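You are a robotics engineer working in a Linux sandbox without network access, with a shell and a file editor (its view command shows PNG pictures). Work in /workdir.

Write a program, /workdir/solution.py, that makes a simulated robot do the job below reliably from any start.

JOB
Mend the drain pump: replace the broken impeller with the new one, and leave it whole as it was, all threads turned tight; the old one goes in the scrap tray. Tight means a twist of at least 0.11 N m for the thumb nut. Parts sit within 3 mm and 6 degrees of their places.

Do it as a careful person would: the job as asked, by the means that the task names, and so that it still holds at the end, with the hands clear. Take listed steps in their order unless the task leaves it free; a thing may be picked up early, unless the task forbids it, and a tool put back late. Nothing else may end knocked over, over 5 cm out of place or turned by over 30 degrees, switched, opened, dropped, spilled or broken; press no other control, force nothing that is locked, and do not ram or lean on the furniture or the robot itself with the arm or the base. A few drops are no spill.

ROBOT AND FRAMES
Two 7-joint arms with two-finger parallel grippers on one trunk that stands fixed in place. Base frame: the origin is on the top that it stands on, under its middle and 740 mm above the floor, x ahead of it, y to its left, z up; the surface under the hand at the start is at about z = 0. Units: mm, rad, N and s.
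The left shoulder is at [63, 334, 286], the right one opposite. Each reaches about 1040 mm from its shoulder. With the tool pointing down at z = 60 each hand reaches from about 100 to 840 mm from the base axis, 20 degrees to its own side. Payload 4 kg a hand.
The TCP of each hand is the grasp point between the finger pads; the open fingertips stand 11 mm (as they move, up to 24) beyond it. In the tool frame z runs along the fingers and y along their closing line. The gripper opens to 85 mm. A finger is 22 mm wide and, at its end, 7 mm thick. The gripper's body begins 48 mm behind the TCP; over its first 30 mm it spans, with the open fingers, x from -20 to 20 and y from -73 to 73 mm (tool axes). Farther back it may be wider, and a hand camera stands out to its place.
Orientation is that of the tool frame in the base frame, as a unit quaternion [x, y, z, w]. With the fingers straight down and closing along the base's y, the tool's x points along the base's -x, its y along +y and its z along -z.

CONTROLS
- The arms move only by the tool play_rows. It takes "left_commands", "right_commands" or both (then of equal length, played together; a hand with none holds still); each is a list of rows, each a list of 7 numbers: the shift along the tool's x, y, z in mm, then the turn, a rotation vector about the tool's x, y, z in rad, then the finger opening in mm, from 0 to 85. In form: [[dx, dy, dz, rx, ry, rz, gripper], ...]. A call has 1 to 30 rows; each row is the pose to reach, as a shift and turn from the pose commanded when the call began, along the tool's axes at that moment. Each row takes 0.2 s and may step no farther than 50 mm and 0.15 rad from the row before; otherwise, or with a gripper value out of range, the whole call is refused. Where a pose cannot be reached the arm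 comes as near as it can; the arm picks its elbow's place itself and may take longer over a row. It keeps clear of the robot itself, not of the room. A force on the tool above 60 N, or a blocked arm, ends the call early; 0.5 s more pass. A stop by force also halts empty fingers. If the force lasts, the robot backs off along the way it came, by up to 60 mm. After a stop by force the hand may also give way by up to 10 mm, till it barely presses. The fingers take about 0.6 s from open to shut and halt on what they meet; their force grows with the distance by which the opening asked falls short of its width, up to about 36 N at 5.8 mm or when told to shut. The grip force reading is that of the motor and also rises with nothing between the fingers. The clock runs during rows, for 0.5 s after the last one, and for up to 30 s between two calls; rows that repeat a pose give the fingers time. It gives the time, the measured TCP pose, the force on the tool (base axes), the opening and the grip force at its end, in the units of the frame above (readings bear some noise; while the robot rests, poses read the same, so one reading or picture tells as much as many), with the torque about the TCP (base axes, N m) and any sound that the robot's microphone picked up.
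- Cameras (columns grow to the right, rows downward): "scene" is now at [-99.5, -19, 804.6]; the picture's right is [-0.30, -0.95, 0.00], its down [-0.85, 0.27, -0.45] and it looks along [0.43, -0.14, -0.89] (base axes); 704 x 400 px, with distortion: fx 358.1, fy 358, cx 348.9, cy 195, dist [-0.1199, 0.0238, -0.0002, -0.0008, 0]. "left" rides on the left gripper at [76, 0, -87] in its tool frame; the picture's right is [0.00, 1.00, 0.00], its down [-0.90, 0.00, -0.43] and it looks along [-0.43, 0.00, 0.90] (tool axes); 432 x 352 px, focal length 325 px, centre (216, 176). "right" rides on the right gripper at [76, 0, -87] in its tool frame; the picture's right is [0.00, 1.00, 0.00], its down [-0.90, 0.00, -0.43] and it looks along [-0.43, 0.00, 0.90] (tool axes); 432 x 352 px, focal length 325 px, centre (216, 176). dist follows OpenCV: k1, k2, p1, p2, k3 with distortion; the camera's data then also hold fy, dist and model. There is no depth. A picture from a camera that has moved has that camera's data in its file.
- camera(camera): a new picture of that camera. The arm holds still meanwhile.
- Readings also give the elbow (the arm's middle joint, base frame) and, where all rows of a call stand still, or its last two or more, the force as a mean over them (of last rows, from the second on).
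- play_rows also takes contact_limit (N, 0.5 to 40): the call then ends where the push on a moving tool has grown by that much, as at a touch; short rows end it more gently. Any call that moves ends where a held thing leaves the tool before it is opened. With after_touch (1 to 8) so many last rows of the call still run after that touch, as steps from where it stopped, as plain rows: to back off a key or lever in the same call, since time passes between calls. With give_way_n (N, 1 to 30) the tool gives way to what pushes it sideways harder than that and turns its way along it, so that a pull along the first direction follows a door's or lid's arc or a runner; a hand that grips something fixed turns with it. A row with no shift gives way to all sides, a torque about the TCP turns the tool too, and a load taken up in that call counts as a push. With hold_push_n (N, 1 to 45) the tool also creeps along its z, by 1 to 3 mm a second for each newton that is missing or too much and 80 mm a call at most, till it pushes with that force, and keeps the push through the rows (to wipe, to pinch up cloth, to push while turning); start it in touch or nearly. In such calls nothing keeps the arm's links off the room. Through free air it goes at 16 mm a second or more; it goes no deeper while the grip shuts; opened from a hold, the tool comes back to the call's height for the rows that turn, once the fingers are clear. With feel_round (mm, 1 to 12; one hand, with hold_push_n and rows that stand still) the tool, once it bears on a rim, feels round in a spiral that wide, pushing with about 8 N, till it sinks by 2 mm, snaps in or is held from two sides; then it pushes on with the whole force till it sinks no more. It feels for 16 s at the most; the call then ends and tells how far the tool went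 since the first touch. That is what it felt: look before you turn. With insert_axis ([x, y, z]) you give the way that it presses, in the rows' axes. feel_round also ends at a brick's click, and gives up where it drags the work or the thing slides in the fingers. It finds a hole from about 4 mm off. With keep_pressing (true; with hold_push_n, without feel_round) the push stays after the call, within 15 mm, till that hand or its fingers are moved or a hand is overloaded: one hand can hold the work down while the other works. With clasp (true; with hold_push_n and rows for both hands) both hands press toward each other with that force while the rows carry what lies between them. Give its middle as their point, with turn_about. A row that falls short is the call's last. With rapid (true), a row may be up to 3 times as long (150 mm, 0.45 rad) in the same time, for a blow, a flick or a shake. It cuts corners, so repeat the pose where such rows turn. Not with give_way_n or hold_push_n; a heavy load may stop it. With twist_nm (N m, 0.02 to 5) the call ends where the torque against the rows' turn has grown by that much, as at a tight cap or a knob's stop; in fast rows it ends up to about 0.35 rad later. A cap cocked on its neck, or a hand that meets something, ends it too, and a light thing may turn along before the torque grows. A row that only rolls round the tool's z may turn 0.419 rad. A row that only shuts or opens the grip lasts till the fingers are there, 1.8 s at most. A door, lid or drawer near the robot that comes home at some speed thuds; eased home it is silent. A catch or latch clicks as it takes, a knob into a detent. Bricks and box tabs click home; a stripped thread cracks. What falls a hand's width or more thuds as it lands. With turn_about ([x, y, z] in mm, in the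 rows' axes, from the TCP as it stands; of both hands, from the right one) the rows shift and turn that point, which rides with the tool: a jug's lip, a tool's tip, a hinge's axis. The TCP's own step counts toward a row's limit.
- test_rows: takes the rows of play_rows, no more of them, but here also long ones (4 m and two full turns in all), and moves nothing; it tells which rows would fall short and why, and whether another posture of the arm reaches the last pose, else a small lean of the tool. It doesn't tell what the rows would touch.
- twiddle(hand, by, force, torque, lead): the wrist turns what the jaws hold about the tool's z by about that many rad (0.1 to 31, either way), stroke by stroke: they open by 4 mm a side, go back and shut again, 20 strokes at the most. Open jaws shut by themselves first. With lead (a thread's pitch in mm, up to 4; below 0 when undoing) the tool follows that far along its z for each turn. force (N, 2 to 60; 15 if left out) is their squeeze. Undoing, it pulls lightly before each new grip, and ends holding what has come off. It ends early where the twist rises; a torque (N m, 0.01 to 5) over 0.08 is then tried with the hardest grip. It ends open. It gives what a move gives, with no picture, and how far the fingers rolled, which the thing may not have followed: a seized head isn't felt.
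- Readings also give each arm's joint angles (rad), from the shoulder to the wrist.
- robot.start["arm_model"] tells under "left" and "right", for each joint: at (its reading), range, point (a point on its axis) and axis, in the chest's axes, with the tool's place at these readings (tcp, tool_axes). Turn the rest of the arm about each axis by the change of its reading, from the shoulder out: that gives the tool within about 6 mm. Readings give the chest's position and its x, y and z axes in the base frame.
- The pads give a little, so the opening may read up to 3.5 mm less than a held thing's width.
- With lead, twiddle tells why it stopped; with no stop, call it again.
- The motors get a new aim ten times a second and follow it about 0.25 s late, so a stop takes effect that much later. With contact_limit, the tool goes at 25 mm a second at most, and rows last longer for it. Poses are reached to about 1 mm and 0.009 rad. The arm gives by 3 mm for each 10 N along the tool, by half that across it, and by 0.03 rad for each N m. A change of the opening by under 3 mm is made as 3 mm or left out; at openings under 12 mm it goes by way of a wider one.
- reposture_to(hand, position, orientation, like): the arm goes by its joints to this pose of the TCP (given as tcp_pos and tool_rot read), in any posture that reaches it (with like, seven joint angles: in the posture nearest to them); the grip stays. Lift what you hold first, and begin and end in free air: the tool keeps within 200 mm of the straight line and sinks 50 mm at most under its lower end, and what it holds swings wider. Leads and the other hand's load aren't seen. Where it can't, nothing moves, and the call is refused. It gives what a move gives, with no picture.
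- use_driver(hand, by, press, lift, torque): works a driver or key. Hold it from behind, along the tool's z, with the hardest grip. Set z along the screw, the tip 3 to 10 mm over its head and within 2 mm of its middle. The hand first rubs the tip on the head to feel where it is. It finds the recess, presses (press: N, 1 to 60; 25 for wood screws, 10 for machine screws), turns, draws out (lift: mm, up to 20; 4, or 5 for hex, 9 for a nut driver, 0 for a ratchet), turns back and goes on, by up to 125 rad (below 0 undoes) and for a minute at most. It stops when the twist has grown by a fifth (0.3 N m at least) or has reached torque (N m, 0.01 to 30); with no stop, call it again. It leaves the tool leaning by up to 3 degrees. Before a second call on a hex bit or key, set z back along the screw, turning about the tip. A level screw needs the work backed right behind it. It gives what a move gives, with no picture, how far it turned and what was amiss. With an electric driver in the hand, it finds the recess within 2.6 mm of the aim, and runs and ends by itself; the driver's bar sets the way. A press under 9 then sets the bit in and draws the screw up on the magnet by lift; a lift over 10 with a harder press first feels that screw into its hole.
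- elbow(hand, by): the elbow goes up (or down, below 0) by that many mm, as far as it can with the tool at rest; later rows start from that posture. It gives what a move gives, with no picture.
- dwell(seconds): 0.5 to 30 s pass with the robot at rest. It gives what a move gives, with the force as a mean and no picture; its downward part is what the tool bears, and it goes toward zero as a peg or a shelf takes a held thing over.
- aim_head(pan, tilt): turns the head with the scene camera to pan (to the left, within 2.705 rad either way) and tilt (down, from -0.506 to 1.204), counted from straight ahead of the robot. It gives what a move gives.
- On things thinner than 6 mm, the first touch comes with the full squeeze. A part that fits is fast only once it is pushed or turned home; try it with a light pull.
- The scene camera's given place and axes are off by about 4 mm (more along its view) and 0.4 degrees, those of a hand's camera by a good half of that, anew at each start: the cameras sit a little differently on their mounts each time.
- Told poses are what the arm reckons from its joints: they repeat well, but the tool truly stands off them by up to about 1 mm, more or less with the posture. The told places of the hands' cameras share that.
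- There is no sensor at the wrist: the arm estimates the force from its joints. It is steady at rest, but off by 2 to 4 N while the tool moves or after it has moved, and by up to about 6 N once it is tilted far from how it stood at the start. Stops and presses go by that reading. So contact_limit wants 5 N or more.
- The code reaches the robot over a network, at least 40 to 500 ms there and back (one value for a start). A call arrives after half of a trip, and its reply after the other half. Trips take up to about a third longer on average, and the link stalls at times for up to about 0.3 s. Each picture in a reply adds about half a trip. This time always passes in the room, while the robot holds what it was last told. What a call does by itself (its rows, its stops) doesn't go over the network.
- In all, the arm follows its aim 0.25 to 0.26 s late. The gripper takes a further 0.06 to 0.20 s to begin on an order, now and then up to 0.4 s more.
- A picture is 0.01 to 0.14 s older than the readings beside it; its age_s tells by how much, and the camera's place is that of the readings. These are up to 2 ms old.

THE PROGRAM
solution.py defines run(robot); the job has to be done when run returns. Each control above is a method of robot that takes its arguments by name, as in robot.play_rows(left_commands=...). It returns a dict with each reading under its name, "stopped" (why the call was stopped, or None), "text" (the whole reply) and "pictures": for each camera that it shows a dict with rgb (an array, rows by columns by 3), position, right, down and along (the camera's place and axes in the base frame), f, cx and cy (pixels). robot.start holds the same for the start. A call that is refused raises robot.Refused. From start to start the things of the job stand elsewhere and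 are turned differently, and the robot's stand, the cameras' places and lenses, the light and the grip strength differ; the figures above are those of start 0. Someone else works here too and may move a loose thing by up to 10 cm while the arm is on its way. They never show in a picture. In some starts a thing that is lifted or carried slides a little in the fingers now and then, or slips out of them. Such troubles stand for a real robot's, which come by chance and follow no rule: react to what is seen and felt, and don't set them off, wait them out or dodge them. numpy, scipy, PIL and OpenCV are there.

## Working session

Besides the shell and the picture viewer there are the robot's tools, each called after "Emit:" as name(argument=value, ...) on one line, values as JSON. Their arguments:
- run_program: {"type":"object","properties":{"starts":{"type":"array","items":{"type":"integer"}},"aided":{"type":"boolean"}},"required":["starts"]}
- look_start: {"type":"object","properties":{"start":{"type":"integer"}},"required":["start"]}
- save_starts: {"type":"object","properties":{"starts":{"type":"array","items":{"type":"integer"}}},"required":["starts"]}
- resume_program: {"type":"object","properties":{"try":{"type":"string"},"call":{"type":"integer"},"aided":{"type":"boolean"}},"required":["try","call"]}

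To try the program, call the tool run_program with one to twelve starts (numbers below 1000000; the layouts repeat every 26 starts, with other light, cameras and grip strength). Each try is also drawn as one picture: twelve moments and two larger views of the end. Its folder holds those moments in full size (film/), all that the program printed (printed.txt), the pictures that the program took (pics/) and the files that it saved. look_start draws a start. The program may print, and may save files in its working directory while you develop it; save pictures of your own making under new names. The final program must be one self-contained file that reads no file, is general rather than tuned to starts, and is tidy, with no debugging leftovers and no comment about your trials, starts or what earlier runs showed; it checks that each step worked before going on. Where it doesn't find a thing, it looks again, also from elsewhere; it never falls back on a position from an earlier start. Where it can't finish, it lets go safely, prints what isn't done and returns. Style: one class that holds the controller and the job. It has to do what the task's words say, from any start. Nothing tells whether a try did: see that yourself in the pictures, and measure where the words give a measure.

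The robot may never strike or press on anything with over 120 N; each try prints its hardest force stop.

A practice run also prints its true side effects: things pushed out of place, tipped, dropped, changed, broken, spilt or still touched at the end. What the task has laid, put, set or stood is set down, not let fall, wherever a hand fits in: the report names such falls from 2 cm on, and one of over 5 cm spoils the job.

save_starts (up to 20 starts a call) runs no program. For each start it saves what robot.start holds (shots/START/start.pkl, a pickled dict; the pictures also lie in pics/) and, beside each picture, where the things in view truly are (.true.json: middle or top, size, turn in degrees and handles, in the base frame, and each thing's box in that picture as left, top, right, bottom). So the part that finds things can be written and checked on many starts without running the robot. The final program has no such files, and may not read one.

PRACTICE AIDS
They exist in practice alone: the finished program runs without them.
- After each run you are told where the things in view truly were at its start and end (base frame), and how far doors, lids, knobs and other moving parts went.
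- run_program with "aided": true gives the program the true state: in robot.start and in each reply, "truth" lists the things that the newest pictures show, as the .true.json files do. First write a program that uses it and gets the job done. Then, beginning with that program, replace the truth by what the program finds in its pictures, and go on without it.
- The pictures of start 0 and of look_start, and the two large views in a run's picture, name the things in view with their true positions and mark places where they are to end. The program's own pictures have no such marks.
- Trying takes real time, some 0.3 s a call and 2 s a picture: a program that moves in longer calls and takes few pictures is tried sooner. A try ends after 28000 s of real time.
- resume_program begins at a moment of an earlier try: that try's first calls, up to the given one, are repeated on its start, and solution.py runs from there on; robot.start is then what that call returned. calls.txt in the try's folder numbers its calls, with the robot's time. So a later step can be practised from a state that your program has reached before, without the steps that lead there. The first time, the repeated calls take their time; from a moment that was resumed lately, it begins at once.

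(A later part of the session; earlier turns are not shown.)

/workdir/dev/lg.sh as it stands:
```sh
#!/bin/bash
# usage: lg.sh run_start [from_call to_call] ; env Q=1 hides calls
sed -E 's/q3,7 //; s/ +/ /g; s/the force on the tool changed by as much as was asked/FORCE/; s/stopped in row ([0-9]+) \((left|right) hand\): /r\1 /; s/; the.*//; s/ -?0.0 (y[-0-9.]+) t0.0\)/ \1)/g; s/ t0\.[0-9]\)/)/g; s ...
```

```bash
cd /workdir; Q=1 dev/lg.sh 018_start0 | grep -v -E "^ (hold|rise_of|lower = -?0|> put|> inspect)" | head -150
```

```text
> get_ready t0
 rec pump (157.0 -194.4 y-0.1) 0.14 0.59 0.08 0.07 0.09 0.09
 > stow right t0
 > stow left t26
 > calibrate t52
 rec pump (160.2 -200.2 y0.1) true (160.0 -200.0 y-0.0) 0.76
 rec pump (158.8 -199.6 y0.1) true (160.0 -200.0 y-0.0) 0.76
 rec pump (160.0 -198.9 y0.1) true (160.0 -200.0 y-0.0) 0.76
 rec pump (160.6 -200.3 y0.0) true (160.0 -200.0 y-0.0) 0.75
 lens [0.4 0.3 1.5] [-1.9 -0.2 0.3] (159.8 -199.6 y0.0) tray (186.0 110.0 y-0.0) new (264.0 -100.0 y-0.0) leaf (463.1 -260.9 5.0 y-7.1) 9
> remove nut 1 t73
 rec pump (159.9 -199.6 y0.0) true (160.0 -200.0 y-0.0) 0.73
 > spin -45.87 t79
 free_rolls = [-2.32,2.29] 
 rec pump (161.6 -200.6 y-0.5) true (162.0 -201.0 y-0.0) 0.62
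 rec pump (161.8 -200.6 y-0.4) true (162.0 -201.0 y-0.0) 0.70
> lay nut 1 t177
> remove nut 2 t186
 rec pump (161.7 -200.6 y-0.4) true (162.0 -201.0 y-0.0) 0.76
 > spin -45.87 t192
 free_rolls = [-2.22,2.39] 
 rec pump (161.3 -200.3 y-0.2) true (162.0 -201.0 y-0.0) 0.73
 rec pump (161.2 -200.4 y-0.4) true (162.0 -201.0 y-0.0) 0.75
> lay nut 2 t292
 #88 t298 n15 cl5 (156.2 -13.7 30.2 y99.1) F [-0.3 2.1 3.0] w20.8 -0.7 -0.8 STOP r15 FORCE
> remove nut 3 t300
 rec pump (161.2 -200.3 y-0.3) true (162.0 -201.0 y-0.0) 0.74
 > spin -45.87 t307
 #96 test left hand would fall short: row 3, 4, 5, 6, 7, 8, 9, 10, 11, 12, 13, 14, 15, 16, 17, 18, 19, 20, 21, 22, 23, 24, 25, 26, 27, 28, 29, 30 (row 3: the arm would meet the robot's body;
 free_rolls = [-0.89,0.20] 
 rec pump (156.2 -201.8 y-0.1) true (156.0 -202.0 y-0.0) 0.68
 rec pump (156.1 -201.7 y0.0) true (156.0 -202.0 y-0.0) 0.75
> lay nut 3 t467
 #149 t475 n15 cl5 (241.0 -13.5 30.7 y123.1) F [1.6 -0.2 3.4] w21.2 -0.3 -0.4 STOP r15 FORCE
 lower = -1.12 
> remove inlet cover t477
 rec pump (156.0 -201.9 y-0.1) true (156.0 -202.0 y-0.0) 0.73
 rec pump (155.6 -202.2 y0.0) true (156.0 -202.0 y-0.0) 0.67
> lay inlet cover t487
 #162 t495 n15 cl5 (365.7 70.1 40.5 y135.2) F [0.0 0.6 1.4] w28.8 -0.2 -0.2 STOP r15 FORCE
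> remove pump chamber t497
 rec pump (155.2 -201.7 y0.0) true (156.0 -202.0 y-0.0) 0.74
 rec pump (155.7 -201.9 y0.1) true (156.0 -202.0 y-0.0) 0.72
> lay pump chamber t509
 #175 t517 n15 cl5 (345.6 238.2 39.6 y-165.4) F [0.7 0.5 0.1] w52.1 0.0 -0.5 STOP r15 FORCE
> remove broken impeller t519
 rec pump (155.6 -201.6 y0.1) true (156.0 -202.0 y-0.0) 0.69
 > wiggle 0.55 -18.00 12 t528
 rec pump (155.7 -201.8 y0.1) true (156.0 -202.0 y-0.0) 0.77
> discard broken impeller t549
 rec scrap tray (184.1 101.8 y-8.0) true (183.0 92.0 y-8.0) 0.52
> discard broken impeller t552
 rec scrap tray (183.3 94.9 y-8.2) true (183.0 92.0 y-8.0) 0.77
 #198 t559 n15 cl5 (183.6 94.4 28.0 y142.0) F [0.5 1.1 2.9] w39.9 -0.1 -0.7 STOP r15 FORCE
> pick new impeller t561
 rec new impeller (270.6 -98.2 y-22.6) true (271.0 -99.0 y-23.0) 0.59
 reach_for = False 
> pick new impeller t563
 rec new impeller (270.4 -98.3 y-22.6) true (271.0 -99.0 y-23.0) 0.61
> install new impeller t570
 rec pump (155.4 -201.9 y0.0) true (156.0 -202.0 y-0.0) 0.80
 rec pump (155.6 -201.9 y0.2) true (156.0 -202.0 y-0.0) 0.75
 #215 t579 n6 cl6 (156.0 -202.3 89.3 y120.3) F [0.3 0.8 1.7] w39.9 -0.3 -0.6 STOP r6 FORCE
 lower = 2.30 
 #217 t581 n2 cl8 (155.8 -201.8 89.3 y120.3) F [0.6 1.1 1.4] w39.9 -0.3 -0.6 STOP r2 FORCE
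 lower = 2.29 
 #219 t583 n2 cl10 (155.7 -201.8 89.3 y120.3) F [1.0 1.2 1.2] w39.9 -0.3 -0.6 STOP r2 FORCE
 lower = 2.29 
 lower = 2.29 
 > wiggle 0.30 4.29 2 t585
 lower = 1.49 
> inspect new impeller t591
 rec pump (155.2 -201.4 y0.1) true (156.0 -201.0 y-0.0) 0.73
 inspect = 0.62 
> pick pump chamber t592
 rec pump chamber (345.1 237.9 y59.9) true (345.0 238.0 y60.0) 0.66
> install pump chamber t604
 rec pump (154.9 -201.4 y0.1) true (156.0 -201.0 y-0.0) 0.71
 rec pump (155.2 -201.5 y0.2) true (156.0 -201.0 y-0.0) 0.74
> inspect pump chamber t617
 rec pump (155.0 -201.5 y0.3) true (156.0 -201.0 y-0.0) 0.73
 inspect = 0.33 
> pick inlet cover t617
 rec inlet cover (371.2 73.0 y30.7) true (376.7 75.6 y31.0) 0.72
 take = False 
> pick inlet cover t628
 rec inlet cover (413.9 92.0 y33.7) true (414.1 91.9 y34.0) 0.07 0.72
 reach_for = False 
> pick inlet cover t630
 rec inlet cover (414.1 92.2 y33.8) true (414.1 91.9 y34.0) 0.69
> install inlet cover t638
 rec pump (155.1 -201.5 y0.2) true (156.0 -201.0 y-0.0) 0.69
 rec pump (155.2 -201.2 y0.2) true (156.0 -201.0 y-0.0) 0.68
 #267 t647 n7 cl6 (155.3 -201.5 129.9 y120.2) F [-0.3 0.2 2.5] w30.0 -0.3 -0.6 STOP r7 FORCE
> inspect inlet cover t649
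 rec pump (155.2 -201.6 y0.2) true (156.0 -201.0 y-0.0) 0.73
 inspect = -0.19 
> pick nut 3 t649
 rec nut 3 (237.1 -8.0 y-75.9) true (238.0 -9.0 y-4.0) 0.56
> install nut 3 t657
 rec pump (155.3 -201.5 y0.3) true (156.0 -201.0 y-0.0) 0.73
 rec pump (155.4 -201.7 y0.3) true (156.0 -201.0 y-0.0) 0.73
 #283 t666 n4 cl6 (134.9 -247.0 130.7 y-163.8) F [0.4 -0.2 4.4] w21.2 -0.0 -1.7 STOP r4 FORCE
 > spin 35.81 t667
 #286 test left hand would fall short: row 4, 5, 6, 7, 8, 9, 10, 11, 12, 13, 14, 15, 16, 17, 18, 19, 20, 21, 22, 23, 24, 25, 26, 27, 28, 29, 30 (row 4: the arm would meet the robot's body; s
 free_rolls = [-0.58,0.36] 
> inspect nut 3 t798
 rec pump (149.8 -203.9 y-0.3) true (150.0 -204.0 y-1.0) 0.75
 inspect = 0.66 
> pick nut 2 t798
 rec nut 2 (156.2 -13.1 y-0.5) true (156.0 -13.0 y88.0) 0.60
> install nut 2 t807
 rec pump (149.9 -203.7 y-0.1) true (150.0 -204.0 y-1.0) 0.74
 rec pump (149.8 -203.7 y-0.0) true (150.0 -204.0 y-1.0) 0.75
 #342 t814 n4 cl6 (129.6 -158.6 130.6 y120.0) F [-0.7 0.4 1.7] w20.4 -0.5 -0.7 STOP r4 FORCE
 > spin 35.81 t815
 free_rolls = [-1.93,2.68] 
> inspect nut 2 t890
 rec pump (150.0 -203.3 y-0.1) true (150.0 -204.0 y-1.0) 0.76
 inspect = -0.23 
> pick nut 1 t890
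 rec nut 1 (260.6 -329.7 y0.8) true (261.0 -330.0 y90.0) 0.58
> install nut 1 t899
 rec pump (149.8 -203.4 y-0.4) true (150.0 -204.0 y-1.0) 0.72
 rec pump (150.1 -203.5 y-0.4) true (150.0 -204.0 y-1.0) 0.68
 > spin 35.81 t908
 free_rolls = [-2.30,2.31] 
> inspect nut 1 t984
 rec pump (151.1 -203.8 y-1.1) true (152.0 -204.0 y-1.0) 0.73
 inspect = 0.18 
> tighten nut 3 t984
 rec pump (150.8 -203.7 y-1.0) true (152.0 -204.0 y-1.0) 0.74
 #389 test left hand would fall short: row 9, 10, 11, 12, 13, 14, 15, 16, 17, 18, 19, 20, 21, 22, 23, 24, 25, 26, 27, 28, 29, 30 (row 9: the arm would meet the robot's body; short by 0.0 mm 
 #390 test left hand would fall short: row 3, 4, 5, 6, 7, 8, 9, 10, 11, 12, 13, 14, 15, 16, 17, 18, 19, 20, 21, 22, 23, 24, 25, 26, 27, 28, 29, 30 (row 3: the arm would meet the robot's body
 free_rolls = [-0.12,0.22] 
 #392 t995 twid l (129.4 -248.9 124.8 y-159.0) F [-1.1 -0.2 1.4] w20.8 0.8 -1.4 STOP the wrist has no room to roll fingers rolled: 0.0 | strokes: 0
 tighten = inf 
> tighten nut 2 t997
 rec pump (150.6 -203.8 y-0.8) true (151.0 -204.0 y-1.0) 0.74
 free_rolls = [-2.20,2.41] 
 #402 t1014 twid l (130.7 -158.1 123.9 y-10.3) F [-1.1 1.4 1.3] w31.9 -0.5 1.6 fingers rolled: 2.007 | strokes: 2
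 free_rolls = [-4.20,0.41] 
 #406 t1030 twid l (130.9 -158.0 123.4 y-14.6) F [-0.2 2.0 -0.3] w31.5 0.2 2.1 STOP the twist at the wrist rose to the torque asked for fingers rolled: 1.466 | strokes: 3
 tighten = 3.47 
> tighten nut 1 t1032
 rec pump (150.6 -203.4 y-0.5) true (151.0 -204.0 y-1.0) 0.75
 free_rolls = [-4.14,0.47] 
 #416 t1057 twid l (201.2 -204.0 124.5 y52.4) F [0.3 1.0 0.4] w31.5 0.6 1.2 STOP the twist at the wrist rose to the torque asked for fingers rolled: 1.606 | strokes: 3
 tighten = 1.61 
> tighten nut 3 t1058
```

```bash
cd /workdir; W=260 dev/lg.sh 018_start0 90 104;  W=260 dev/lg.sh 018_start0 383 393; W=260 dev/lg.sh 018_start0 420 430; echo; echo START 9; W=230 dev/lg.sh 018_start9 90 150 | grep -v "^ rec"
```

```text
 #91 t304 n15 (140.7 -247.4 178.6 y179.5) F [0.4 -1.6 0.9] w30.9
 rec pump (161.2 -200.3 y-0.3) true (162.0 -201.0 y-0.0) 0.74
 #93 t307 n8 cl8 (140.5 -245.6 125.2 y179.9) F [-0.9 -0.3 2.1] w30.9
 #94 t307 n1 cl8 (141.0 -246.1 124.0 y179.4) F [0.7 -0.8 3.2] w30.9
 > spin -45.87 t307
 #96 test left hand would fall short: row 3, 4, 5, 6, 7, 8, 9, 10, 11, 12, 13, 14, 15, 16, 17, 18, 19, 20, 21, 22, 23, 24, 25, 26, 27, 28, 29, 30 (row 3: the arm would meet the robot's body; short by 0.0 mm and 0.105 rad; no clear posture reaches the last pose
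 free_rolls = [-0.89,0.20] 
 #97 t311 n6 (140.8 -246.6 124.0 y-131.0) F [-0.3 1.8 0.5] w27.5
 #98 t314 n8 (141.1 -246.1 124.7 y-131.0) F [0.2 0.0 0.8] w27.5
 #99 t318 n8 (141.2 -246.0 124.8 y-131.0) F [2.0 0.2 0.9] w27.5
 #100 t321 n8 (141.2 -246.1 125.2 y-131.0) F [0.3 0.2 0.5] w27.5
 #101 t325 n8 (141.2 -245.9 124.9 y-131.0) F [-1.5 -0.2 0.8] w27.5
 #102 t328 n8 (140.5 -246.3 125.1 y-131.0) F [-0.8 2.6 2.2] w27.9
 #103 t332 n8 (140.2 -246.0 125.6 y-131.0) F [-0.7 0.7 0.1] w27.9
 #104 t336 n8 (140.6 -246.2 125.3 y-131.0) F [0.6 0.2 0.1] w27.9
 #383 t984 n6 (199.9 -204.2 177.1 y108.7) F [-1.2 1.9 1.0] w31.5
> inspect nut 1 t984
 rec pump (151.1 -203.8 y-1.1) true (152.0 -204.0 y-1.0) 0.73
 rise_of = 0.18 0.59
 inspect = 0.18 
> tighten nut 3 t984
 #386 t988 n15 (129.3 -249.2 178.9 y-165.9) F [-2.6 1.0 1.5] w31.5
 rec pump (150.8 -203.7 y-1.0) true (152.0 -204.0 y-1.0) 0.74
 #388 t991 n8 cl8 (129.1 -249.5 124.5 y-165.9) F [-1.3 -0.4 0.0] w31.5
 #389 test left hand would fall short: row 9, 10, 11, 12, 13, 14, 15, 16, 17, 18, 19, 20, 21, 22, 23, 24, 25, 26, 27, 28, 29, 30 (row 9: the arm would meet the robot's body; short by 0.0 mm and 0.07 rad; another posture of the arm reaches the last pose)
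 #390 test left hand would fall short: row 3, 4, 5, 6, 7, 8, 9, 10, 11, 12, 13, 14, 15, 16, 17, 18, 19, 20, 21, 22, 23, 24, 25, 26, 27, 28, 29, 30 (row 3: the arm would meet the robot's body; short by 0.0 mm and 0.14 rad; no clear posture reaches the last pose
 free_rolls = [-0.12,0.22] 
 #391 t992 n1 (129.5 -249.4 124.5 y-159.0) F [-0.6 0.2 0.9] w28.3
 #392 t995 twid l (129.4 -248.9 124.8 y-159.0) F [-1.1 -0.2 1.4] w20.8 0.8 -1.4 STOP the wrist has no room to roll fingers rolled: 0.0 | strokes: 0
 #393 t997 n6 (129.0 -248.7 180.0 y-159.0) F [1.0 1.9 -0.3] w30.9
 tighten = inf 
> tighten nut 2 t997
 #420 t1064 n11 (128.2 -248.4 178.8 y-165.6) F [-1.3 0.0 -1.2] w31.5
 rec pump (150.6 -203.3 y-0.6) true (151.0 -204.0 y-1.0) 0.72
 #422 t1067 n8 cl8 (128.9 -249.4 124.4 y-165.6) F [1.7 0.1 -0.1] w31.5
 #423 t1068 n1 cl8 (129.2 -249.5 124.3 y-165.6) F [1.7 0.4 0.2] w31.5
 #424 test left hand would fall short: row 11, 12, 13, 14, 15, 16, 17, 18, 19, 20, 21, 22, 23, 24, 25, 26, 27, 28, 29, 30 (row 11: the arm would meet the robot's body; short by 0.0 mm and 0.052 rad; another posture of the arm reaches the last pose)
 #425 test left hand would fall short: row 3, 4, 5, 6, 7, 8, 9, 10, 11, 12, 13, 14, 15, 16, 17, 18, 19, 20, 21, 22, 23, 24, 25, 26, 27, 28, 29, 30 (row 3: the arm would meet the robot's body; short by 0.0 mm and 0.122 rad; no clear posture reaches the last pos
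 free_rolls = [-0.17,0.22] 
 #426 t1069 n1 (129.5 -248.8 123.2 y-156.3) F [1.2 1.5 1.6] w27.5
 #427 t1072 twid l (129.5 -248.8 123.2 y-156.3) F [0.9 1.4 1.8] w20.4 0.8 -1.4 STOP the wrist has no room to roll fingers rolled: 0.0 | strokes: 0
 #428 t1074 n6 (129.3 -248.7 178.7 y-156.3) F [0.1 -1.0 0.2] w31.5
 tighten = inf 
> tighten nut 2 t1074
 #430 t1078 n17 (130.0 -157.9 179.0 y104.7) F [-0.6 1.2 -0.2] w31.5

START 9
 #90 t318 n14 (140.8 -245.5 180.8 y-180.0) F [0.1 0.6 -0.3] w30.8
 #92 t322 n8 cl8 (140.5 -245.9 124.5 y-179.9) F [2.3 -0.3 0.8] w30.8
 > spin -45.87 t322
 #94 test left hand would fall short: row 3, 4, 5, 6, 7, 8, 9, 10, 11, 12, 13, 14, 15, 16, 17, 18, 19, 20, 21, 22, 23, 24, 25, 26, 27, 28, 29, 30 (row 3: the arm would meet the robot's body; short by 0.0 mm and 0.105 rad; no clear
 free_rolls = [-0.87,0.20] 
 #95 t325 n6 (141.0 -245.8 124.7 y-130.5) F [1.9 -0.7 0.7] w27.6
 #96 t330 n8 (140.9 -246.1 125.0 y-130.6) F [0.0 -0.5 0.0] w27.6
 #97 t334 n8 (141.4 -245.9 125.5 y-130.6) F [0.2 0.1 -0.3] w27.6
 #98 t337 n8 (141.0 -245.9 125.8 y-130.7) F [0.6 -0.4 -0.7] w27.6
 #99 t341 n8 (140.9 -245.5 126.0 y-130.7) F [0.1 0.1 0.7] w27.6
 #100 t345 n8 (140.5 -246.1 125.8 y-130.8) F [0.7 -0.3 0.2] w27.6
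 #101 t348 n8 (140.8 -245.6 125.8 y-130.5) F [0.9 0.7 0.7] w27.6
 #102 t352 n8 (140.9 -245.4 126.4 y-130.7) F [0.8 -0.1 1.5] w27.6
 #103 t356 n8 (140.4 -246.0 126.1 y-130.4) F [0.9 0.8 1.0] w27.6
 #104 t359 n8 (140.6 -245.9 126.8 y-130.7) F [0.7 -0.3 1.0] w27.6
 #105 t363 n8 (140.5 -245.8 126.4 y-130.7) F [1.4 0.1 0.9] w27.6
 #106 t367 n8 (140.6 -245.8 126.8 y-130.6) F [1.3 -0.5 0.2] w27.6
 #107 t371 n8 (140.5 -245.7 127.2 y-130.6) F [1.6 -0.6 0.7] w27.6
 #108 t374 n8 (140.8 -245.5 127.0 y-130.7) F [2.0 0.4 0.3] w27.6
 #109 t378 n8 (140.8 -245.7 127.9 y-130.5) F [0.9 0.4 -0.6] w27.6
 #110 t382 n8 (141.1 -245.6 127.9 y-130.8) F [1.8 -0.5 0.0] w27.6
 #111 t386 n8 (141.3 -245.6 128.0 y-130.6) F [0.1 -0.7 1.0] w27.6
 #112 t389 n8 (140.8 -246.1 128.2 y-130.5) F [0.4 -1.1 0.1] w27.6
 #113 t394 n8 (141.3 -245.8 128.8 y-130.5) F [1.4 0.9 1.4] w27.6
 #114 t397 n8 (141.2 -245.4 129.0 y-130.6) F [1.0 -0.7 -0.4] w27.6
 #115 t401 n8 (140.9 -245.7 129.0 y-130.5) F [1.2 -0.2 0.5] w27.6
 #116 t404 n8 (140.9 -246.0 129.2 y-130.5) F [0.3 -1.1 -0.6] w27.6
 #117 t408 n8 (140.9 -245.9 129.0 y-130.7) F [0.4 -0.6 0.3] w27.6
 #118 t411 n8 (141.4 -246.0 129.6 y-130.5) F [0.9 -0.2 -0.2] w27.6
 #119 t415 n8 (141.1 -245.3 129.7 y-130.6) F [0.6 0.0 -1.0] w27.6
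 #120 t419 n8 (141.1 -245.7 129.9 y-130.6) F [0.9 -0.6 0.9] w27.6
 #121 t423 n8 (141.4 -245.4 130.1 y-130.5) F [0.3 0.5 -0.2] w27.6
 #122 t426 n8 (140.9 -245.6 130.2 y-130.5) F [0.5 -0.5 0.5] w27.6
 #123 t430 n8 (140.4 -245.2 130.4 y-130.5) F [0.3 0.0 0.3] w27.6
 #124 t434 n8 (141.6 -246.1 130.8 y-130.5) F [1.2 0.5 0.1] w27.6
 #125 t438 n8 (140.4 -246.1 131.4 y-130.8) F [1.3 -0.8 -0.3] w27.6
 #126 t442 n8 (141.0 -245.8 131.2 y-130.5) F [0.6 -1.2 0.7] w27.6
 #127 t446 n8 (140.8 -245.6 131.7 y-130.6) F [1.6 -0.2 0.9] w27.6
 #128 t449 n8 (140.7 -246.0 131.5 y-130.5) F [1.1 -0.1 0.4] w27.6
 #129 t453 n8 (140.9 -245.0 131.4 y-130.6) F [-0.4 1.0 0.9] w28.0
 #130 t456 n8 (141.0 -245.4 131.9 y-130.6) F [0.2 -0.2 0.0] w27.6
 #131 t460 n8 (140.9 -245.9 131.4 y-130.5) F [0.7 0.3 1.1] w27.6
 #132 t464 n8 (141.0 -245.6 131.6 y-130.7) F [1.0 1.2 0.1] w27.6
 #133 t468 n8 (141.4 -245.5 133.4 y-130.5) F [3.1 1.4 2.0] w28.0
 #134 t472 n8 (140.8 -245.7 132.7 y-130.6) F [1.1 -0.5 1.5] w28.0
 #135 t476 n8 (140.8 -246.1 133.2 y-130.4) F [0.8 0.6 0.4] w28.0
 #136 t480 n8 (140.9 -245.6 133.4 y-130.8) F [0.2 0.3 -0.5] w28.0
 #137 t483 n8 (140.7 -245.4 133.3 y-130.8) F [-0.1 -1.5 -0.3] w28.0
 #138 t484 n2 (140.8 -245.9 133.1 y-161.5) F [1.6 -0.7 -0.9] w28.0
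 #140 t488 n1 (140.8 -245.9 133.4 y-161.1) F [1.5 -0.5 -0.4] w0.0
 #141 t491 n6 (140.7 -245.3 187.6 y-161.1) F [0.7 -0.1 0.0] w30.8
 take = False 
> remove nut 3 t491
 > find pump t491
 #143 t495 n14 (129.4 -206.0 201.1 y119.8) F [-1.0 -0.3 0.6] w85.2
 reach_for = False 
> remove nut 3 t495
 > find pump t495
 #146 t497 n1 (128.0 -205.7 199.5 y119.9) F [-0.9 0.2 1.6] w85.2
 reach_for = False 
> remove nut 3 t497
 > find pump t497
 #149 t498 n1 (128.6 -205.0 200.4 y120.4) F [-0.2 -0.3 1.7] w85.2
 reach_for = False 
> remove nut 3 t498
 > find pump t498
```

View /workdir/runs/018_start9/film.png

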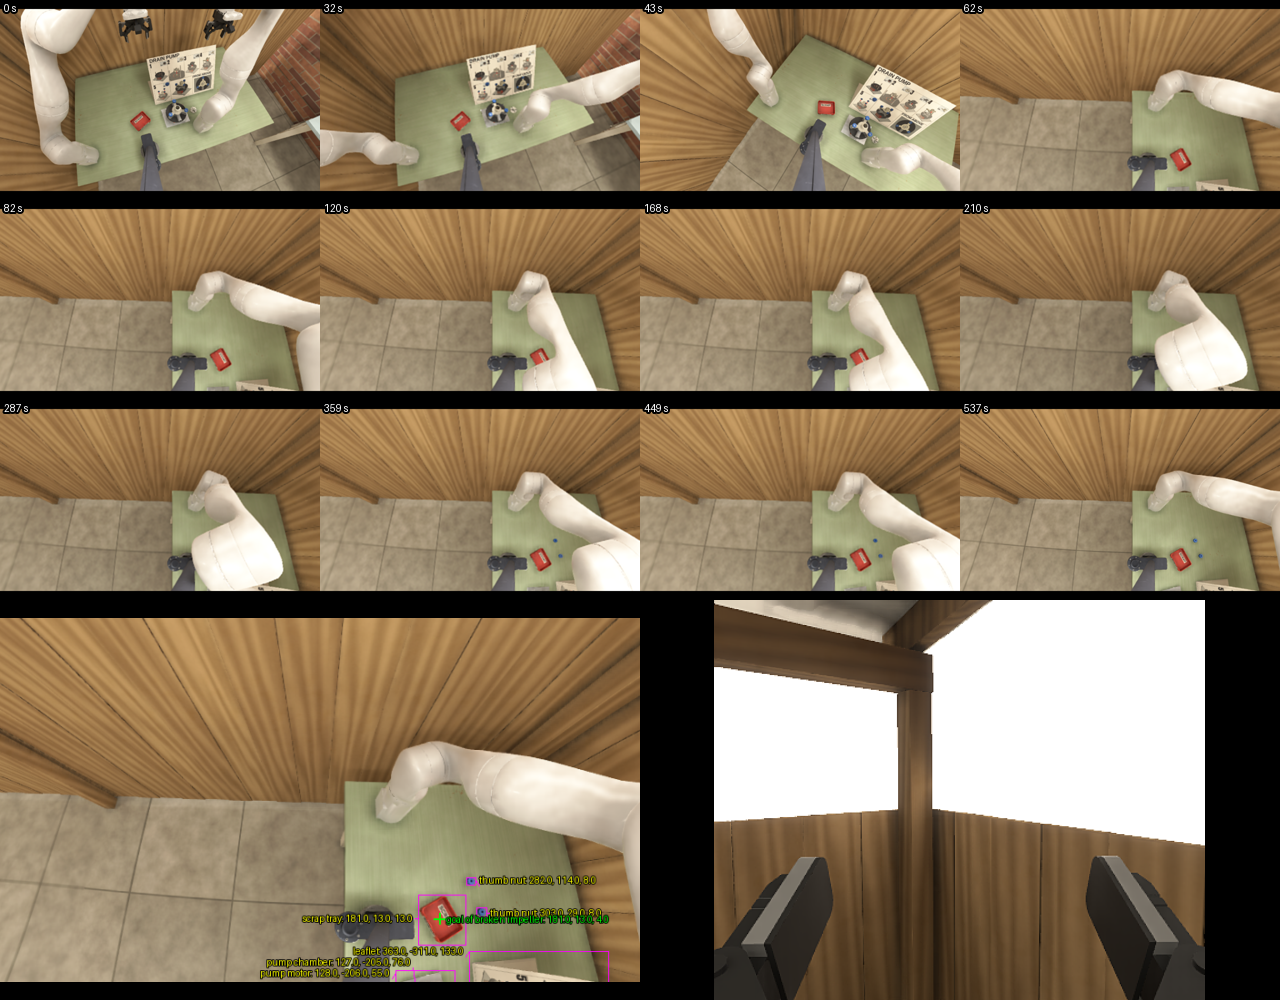

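```bash
cd /workdir; cat > dev/drift.sh <<'EOF'
#!/bin/bash
# prints phases where the pump estimate changed by >1.5 mm
for r in "$@"; do echo "== $r"; awk '/^ *> /{ph=ph " " $2 ($2=="remove"||$2=="install"||$2=="tighten"? ":" $3 $4 $5:"")} /free_rolls/{ph=ph $3} /rec pump True/ && /true/{ split($0,a,"true \\("); split(a[2],b," "); x=b[1];y=b[2];w=b[4]; if (n++ && ((x-px)^2+(y-py)^2>2.5)) print "  " px,py,pw,"->",x,y,w, ph; px=x;py=y;pw=w; ph=""}' runs/$r/log.txt; done
EOF
chmod +x dev/drift.sh; dev/drift.sh 018_start{0,1,2,5,7,8,9,11,13,15,19,21} | cut -c1-160
```

```text
== 018_start0
  160.0 -200.0 y-0.0 -> 162.0 -201.0 y-0.0  spin[-2.32,2.29]
  162.0 -201.0 y-0.0 -> 156.0 -202.0 y-0.0  spin[-0.89,0.20]
  156.0 -201.0 y-0.0 -> 150.0 -204.0 y-1.0  spin[-0.58,0.36] put inspect
  150.0 -204.0 y-1.0 -> 152.0 -204.0 y-1.0  spin[-2.30,2.31] put inspect
== 018_start1
  185.0 241.0 y-45.0 -> 183.0 240.0 y-48.0  spin[-0.20,2.16] put inspect
  183.0 240.0 y-48.0 -> 183.0 242.0 y-46.0  spin[-2.66,1.95] put inspect
== 018_start2
== 018_start5
  185.0 -240.0 y45.0 -> 183.0 -237.0 y46.0  spin[-2.19,0.12]
  182.0 -238.0 y46.0 -> 200.0 -250.0 y51.0  spin[-1.97,2.64] put inspect
== 018_start7
  160.0 0.0 y-0.0 -> 162.0 0.0 y-0.0  spin[-2.21,2.40]
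== 018_start8
  160.0 200.0 y-0.0 -> 162.0 200.0 y1.0  spin[-2.29,2.32]
  162.0 200.0 y1.0 -> 160.0 202.0 y1.0  spin[-0.20,0.90]
== 018_start9
  161.0 -200.0 y-0.0 -> 128.0 -206.0 y12.0  spin[-0.87,0.20]
== 018_start11
  114.0 169.0 y-45.0 -> 112.0 168.0 y-46.0  spin[-2.29,2.32] put inspect
== 018_start13
  89.0 -151.0 y-179.0 -> 89.0 -149.0 y-179.0  put remove:inletcovert465
  89.0 -148.0 y-179.0 -> 89.0 -146.0 y-179.0  put remove:inletcovert531
== 018_start15
  161.0 -102.0 y2.0 -> 163.0 -102.0 y1.0  spin[-2.34,2.27] put inspect
== 018_start19
  184.0 -240.0 y45.0 -> 183.0 -238.0 y46.0  spin[-2.18,0.20]
== 018_start21
  184.0 240.0 y-45.0 -> 186.0 239.0 y-44.0  spin[-2.28,2.33]
  186.0 239.0 y-44.0 -> 184.0 238.0 y-45.0 
```

View /workdir/runs/018_start5/film.png

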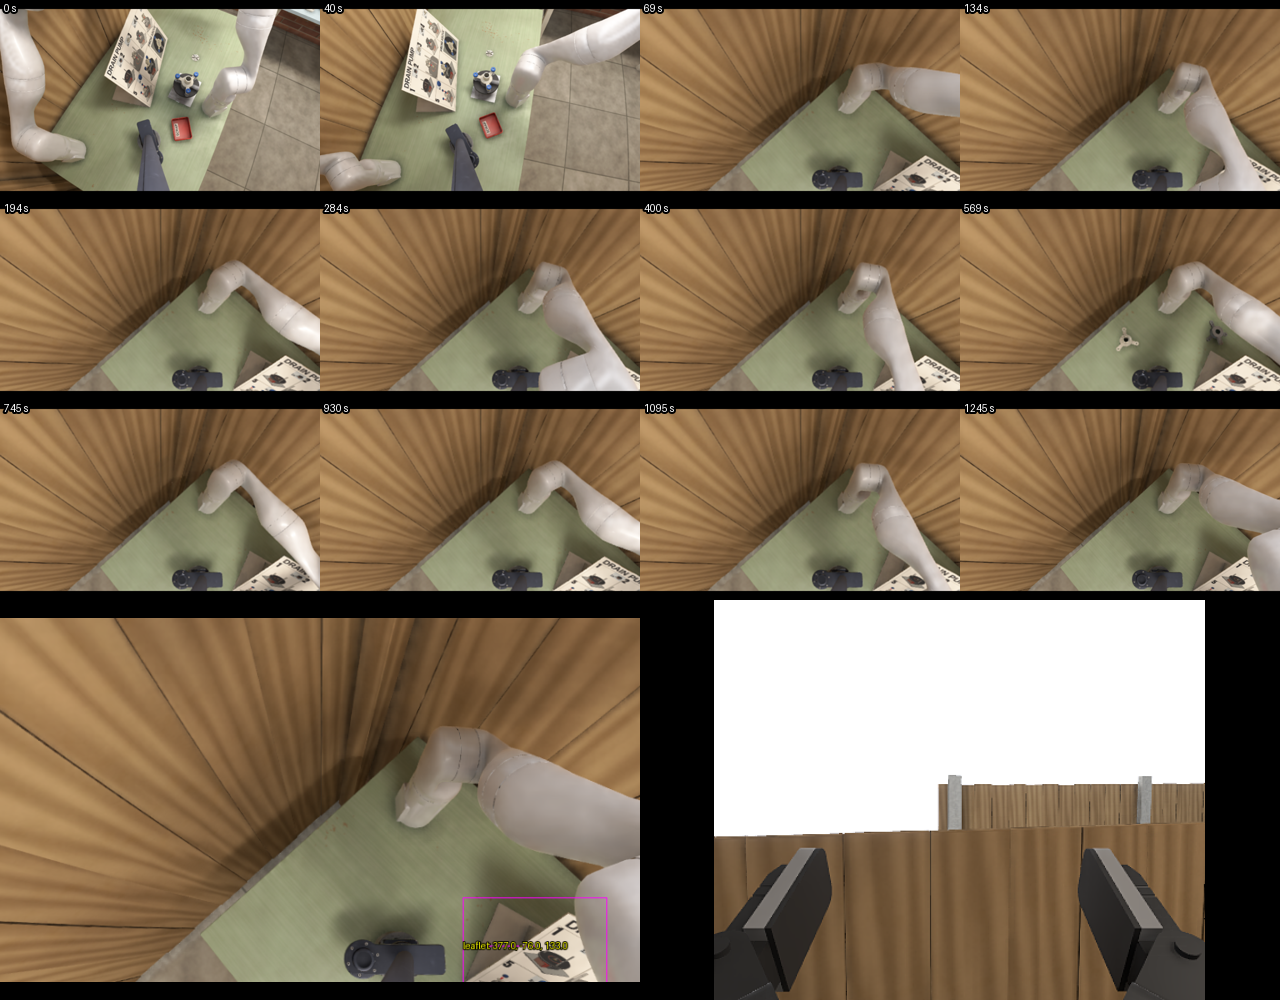

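```bash
cd /workdir; grep -n "free_rolls = \[-1.97,2.64\]" -B14 -A18 runs/018_start5/log.txt | cut -d- -f2- | sed -E 's/ +/ /g' | cut -c1-170; echo START 8;  dev/lg.sh 018_start8 | awk '/install nut 2/{f=1} f' | head -50
```

```text
 #267 t715 play l n6 (201.2 -284.3 165.5 y121.3 t0.3) F [3.1 0.6 0.3] Mz0.14 w21.2 q3,7 -0.4 -0.5 
 go_over = (200.1 -284.4 130.4 y121.7 t0.2) 
 #268 camera left
 hold thumb nut 3 (-0.4 -0.1 28.4 y135.3 t0.7) at (200.3 -284.1 137.1 y-14.0 t0.7) true (201.0 -284.0 137.0 y152.0 t0.0) 0.52 0.53 0.53 0.54
 rec pump True (181.9 -238.2 -0.0 y46.5 t0.0) true (182.0 -238.0 0.0 y46.0 t0.0) 0.76
 #269 t718 play l n3 cl8 (199.9 -284.5 146.5 y121.8 t0.2) F [2.3 0.9 1.2] Mz0.15 w21.2 q3,7 -0.4 -0.5 
 #270 camera left
 rec pump True (182.0 -238.1 -0.0 y46.5 t0.0) true (182.0 -238.0 0.0 y46.0 t0.0) 0.75
 hold thumb nut 3 (-0.4 -0.1 28.4 y135.4 t0.9) at (199.2 -284.6 118.3 y-13.5 t0.9) true (200.0 -285.0 118.0 y153.0 t0.0) 0.51 0.51 0.51 0.50
 #271 t720 play l n3 (201.3 -284.7 138.3 y121.8 t0.2) F [ 2.1 -0.9 1.9] Mz0.15 w21.2 q3,7 -0.4 -0.5 
 #272 t722 play l n3 cl6 (201.0 -284.2 129.7 y121.8 t0.7) F [1.6 0.2 2.0] Mz0.17 w21.2 q3,7 -0.4 -0.5 STOP stopped in row 3 (left hand): the force on the tool changed by 
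 lower = -0.46 
 #273 t724 play l n1 (201.0 -284.2 129.7 y121.8 t0.7) F [1.4 0.0 1.7] Mz0.19 w28.1 q3,7 -0.4 -0.5 
 > spin 35.81 t724 real 1642
1.97,2.64] 
 #276 t732 play l n18 (201.1 -284.4 129.0 y-21.6 t0.4) F [1.6 1.0 0.6] Mz0.04 w28.1 q3,7 -1.0 1.7 
 #277 t742 play l n24 (201.5 -284.3 128.3 y10.1 t0.2) F [3.4 0.4 2.1] Mz0.23 w21.2 q3,7 -1.0 1.2 left hand out of reach, approached as far as the arm can: row 22 (row 22:
 #278 t745 play l n24 (210.1 -286.7 143.0 y10.4 t2.9) F [ 1.3 -0.5 -9.2] Mz0.00 w21.2 q3,7 -1.8 1.0 STOP stopped in row 1 (left hand): the arm was blocked (upper arm on s
 > put thumb nut 3 pump t745 real 1721
 #279 t748 play l n6 (208.1 -284.5 197.7 y10.5 t3.0) F [ 0.1 -0.1 0.6] Mz0.16 w31.3 q3,7 -1.6 1.1 the left upper arm leant on something, up to 23 N | hardest press of bas
> inspect thumb nut 3 t748 real 1730
 #280 camera left
 rec pump True (199.6 -250.8 0.0 y50.9 t0.0) true (200.0 -250.0 0.0 y51.0 t0.0) 0.12 0.69 0.05 0.11 0.05
 rise_of = 4.49 0.55
 inspect = 4.49 
 #282 t758 play l n12 (221.4 -295.0 179.2 y50.8 t0.4) F [2.0 0.4 0.0] Mz0.20 w31.3 q3,7 -1.5 0.5 hardest press of base, trunk or arm so far: 65 N | stops so far: 1
 go_over = (221.5 -295.8 124.3 y50.9 t0.0) 
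 #283 camera left
 rec pump True (199.6 -250.7 0.0 y50.8 t0.0) true (200.0 -250.0 0.0 y51.0 t0.0) 0.68
 #284 t762 play l n8 cl8 (221.8 -295.3 124.0 y50.8 t0.1) F [4.0 0.7 2.2] Mz0.20 w31.3 q3,7 -1.5 0.4 hardest press of base, trunk or arm so far: 65 N | stops so far: 1
 reach_for = True 
> spin 21.95 t762 real 1757
 free_rolls = [-3.24,1.37] 
START 8
> install nut 2 t748
 #288 t751 n12 (137.3 249.4 164.7 y-179.1) F [0.0 -0.7 -0.6] w20.8
 hold nut 2 (-0.7 0.1 28.3 y-120.2) at (137.0 249.6 136.9 y-58.9) true (136.0 249.0 136.0 y-20.0) 0.57 0.63 0.62 0.62
 rec pump (161.3 204.4 y0.8) true (161.0 203.0 y1.0) 0.78
 #290 t753 n3 cl8 (139.5 247.9 144.9 y-179.5) F [-0.8 0.2 0.4] w20.8
 rec pump (161.4 204.3 y0.8) true (161.0 203.0 y1.0) 0.79
 hold nut 2 (-4.5 -0.1 33.9 y-120.3 t1.3) at (135.9 248.6 111.5 y-59.2 t1.6) true (138.0 248.0 116.0 y-20.0) 0.46 0.53 0.54 0.56
 #292 t755 n4 (143.8 249.8 144.5 y-179.4 t1.1) F [0.2 -0.3 -0.8] w20.8
 #293 t756 n4 cl6 (144.7 249.1 137.7 y-179.4 t1.1) F [-0.6 0.4 0.2] w20.8 -0.5 -1.6 STOP r4 FORCE
 lower = 2.34 
 #294 t757 n1 (144.6 249.1 137.6 y-179.4 t1.1) F [-0.7 0.3 -0.4] w28.0
 > spin 35.81 t757
 #295 test right hand would fall short: row 4, 5, 6, 7, 8, 9, 10, 11, 12, 13, 14, 15, 16, 17, 18, 19, 20, 21, 22, 23, 24, 25, 26, 27, 28, 29, 30 (row 4: the arm would meet the robot's body; 
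 free_rolls = [-0.33,0.90] 
 #297 t761 n6 (144.4 249.6 138.1 y130.9 t1.0) F [-1.2 -0.5 1.1] w28.0
 #298 t765 n8 (143.9 249.2 137.5 y130.9) F [-0.6 1.0 -0.1] w28.0
 #299 t768 n8 (143.7 249.4 136.6 y130.9) F [-1.4 -0.4 1.2] w28.0
 #300 t773 n8 (144.4 249.3 137.0 y130.9) F [-1.6 -0.7 0.4] w28.0
 #301 t776 n8 (144.2 249.0 136.3 y130.9) F [-0.3 -0.7 -0.1] w28.0
 #302 t780 n8 (144.3 249.3 136.4 y131.0) F [-0.6 -0.2 0.3] w28.0
 #303 t784 n8 (144.2 249.3 136.4 y131.1) F [-1.1 0.6 -0.2] w28.0
 #304 t788 n8 (143.5 249.1 136.6 y131.0) F [-0.2 0.1 -0.2] w28.0
 #305 t791 n8 (143.9 249.6 136.5 y131.0) F [-1.5 0.0 -0.7] w28.0
 #306 t795 n8 (144.4 249.5 135.5 y131.1) F [-0.1 -0.4 0.4] w28.0
 #307 t798 n8 (144.3 249.4 134.9 y131.0 t1.0) F [-0.8 -0.5 0.1] w28.0
 #308 t802 n8 (143.8 248.9 135.1 y131.0) F [-0.9 -0.8 0.5] w28.0
 #309 t806 n8 (143.8 248.9 134.7 y131.0) F [-0.9 0.6 0.3] w28.0
 #310 t810 n8 (143.9 249.5 134.9 y131.0) F [-0.9 -0.5 -0.3] w28.0
 #311 t814 n8 (143.7 248.8 134.4 y131.0 t1.1) F [-0.6 -0.2 0.0] w28.0
 #312 t818 n8 (143.9 249.3 134.5 y131.0 t1.1) F [-0.4 -0.5 -0.7] w28.0
 #313 t821 n8 (143.7 249.5 134.3 y131.0) F [-0.1 0.6 0.8] w28.0
 #314 t825 n8 (143.9 249.3 134.2 y130.9) F [-0.5 -0.3 0.3] w28.0
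 #315 t828 n8 (143.9 249.3 134.0 y131.0) F [-0.4 0.1 -0.5] w28.0
 #316 t832 n8 (144.1 248.8 133.8 y131.1) F [-1.9 0.0 0.2] w28.0
 #317 t836 n8 (143.6 249.3 133.7 y131.0) F [-1.1 -0.7 -0.1] w28.0
 #318 t840 n8 (144.3 248.9 133.6 y130.7) F [-0.5 -0.4 -1.0] w28.0
 #319 t844 n8 (143.9 249.7 133.1 y131.0) F [0.0 1.1 -0.6] w28.0
 #320 t847 n8 (144.2 249.2 133.0 y130.8) F [-0.5 -0.1 -1.0] w28.0
 #321 t851 n8 (143.9 249.2 132.8 y131.0) F [-0.8 -0.8 0.9] w28.0
 #322 t854 n8 (144.2 249.1 132.7 y131.0 t1.1) F [-0.4 -0.1 0.7] w28.0
 #323 t857 n8 (144.0 249.1 131.6 y131.0 t1.0) F [-0.4 -0.6 -0.5] w28.0
 #324 t860 n8 (144.3 249.2 131.7 y131.0) F [0.0 -0.6 -0.3] w28.0
 #325 t863 n8 (144.2 248.7 131.4 y131.0 t1.0) F [-1.1 0.0 0.7] w28.0
 #326 t866 n8 (144.1 248.6 131.5 y131.0 t1.0) F [0.1 -0.5 0.2] w28.0
 #327 t867 n2 (144.8 249.4 131.7 y165.4) F [0.1 0.6 -0.3] w28.0
 > put nut 2 pump t867
 #328 t869 n6 (144.6 249.4 187.0 y165.3) F [-0.8 0.4 1.1] w30.8
> inspect nut 2 t869
 rec pump (161.3 203.7 y0.9) true (161.0 203.0 y1.0) 0.72
> find nut 2 t869
```

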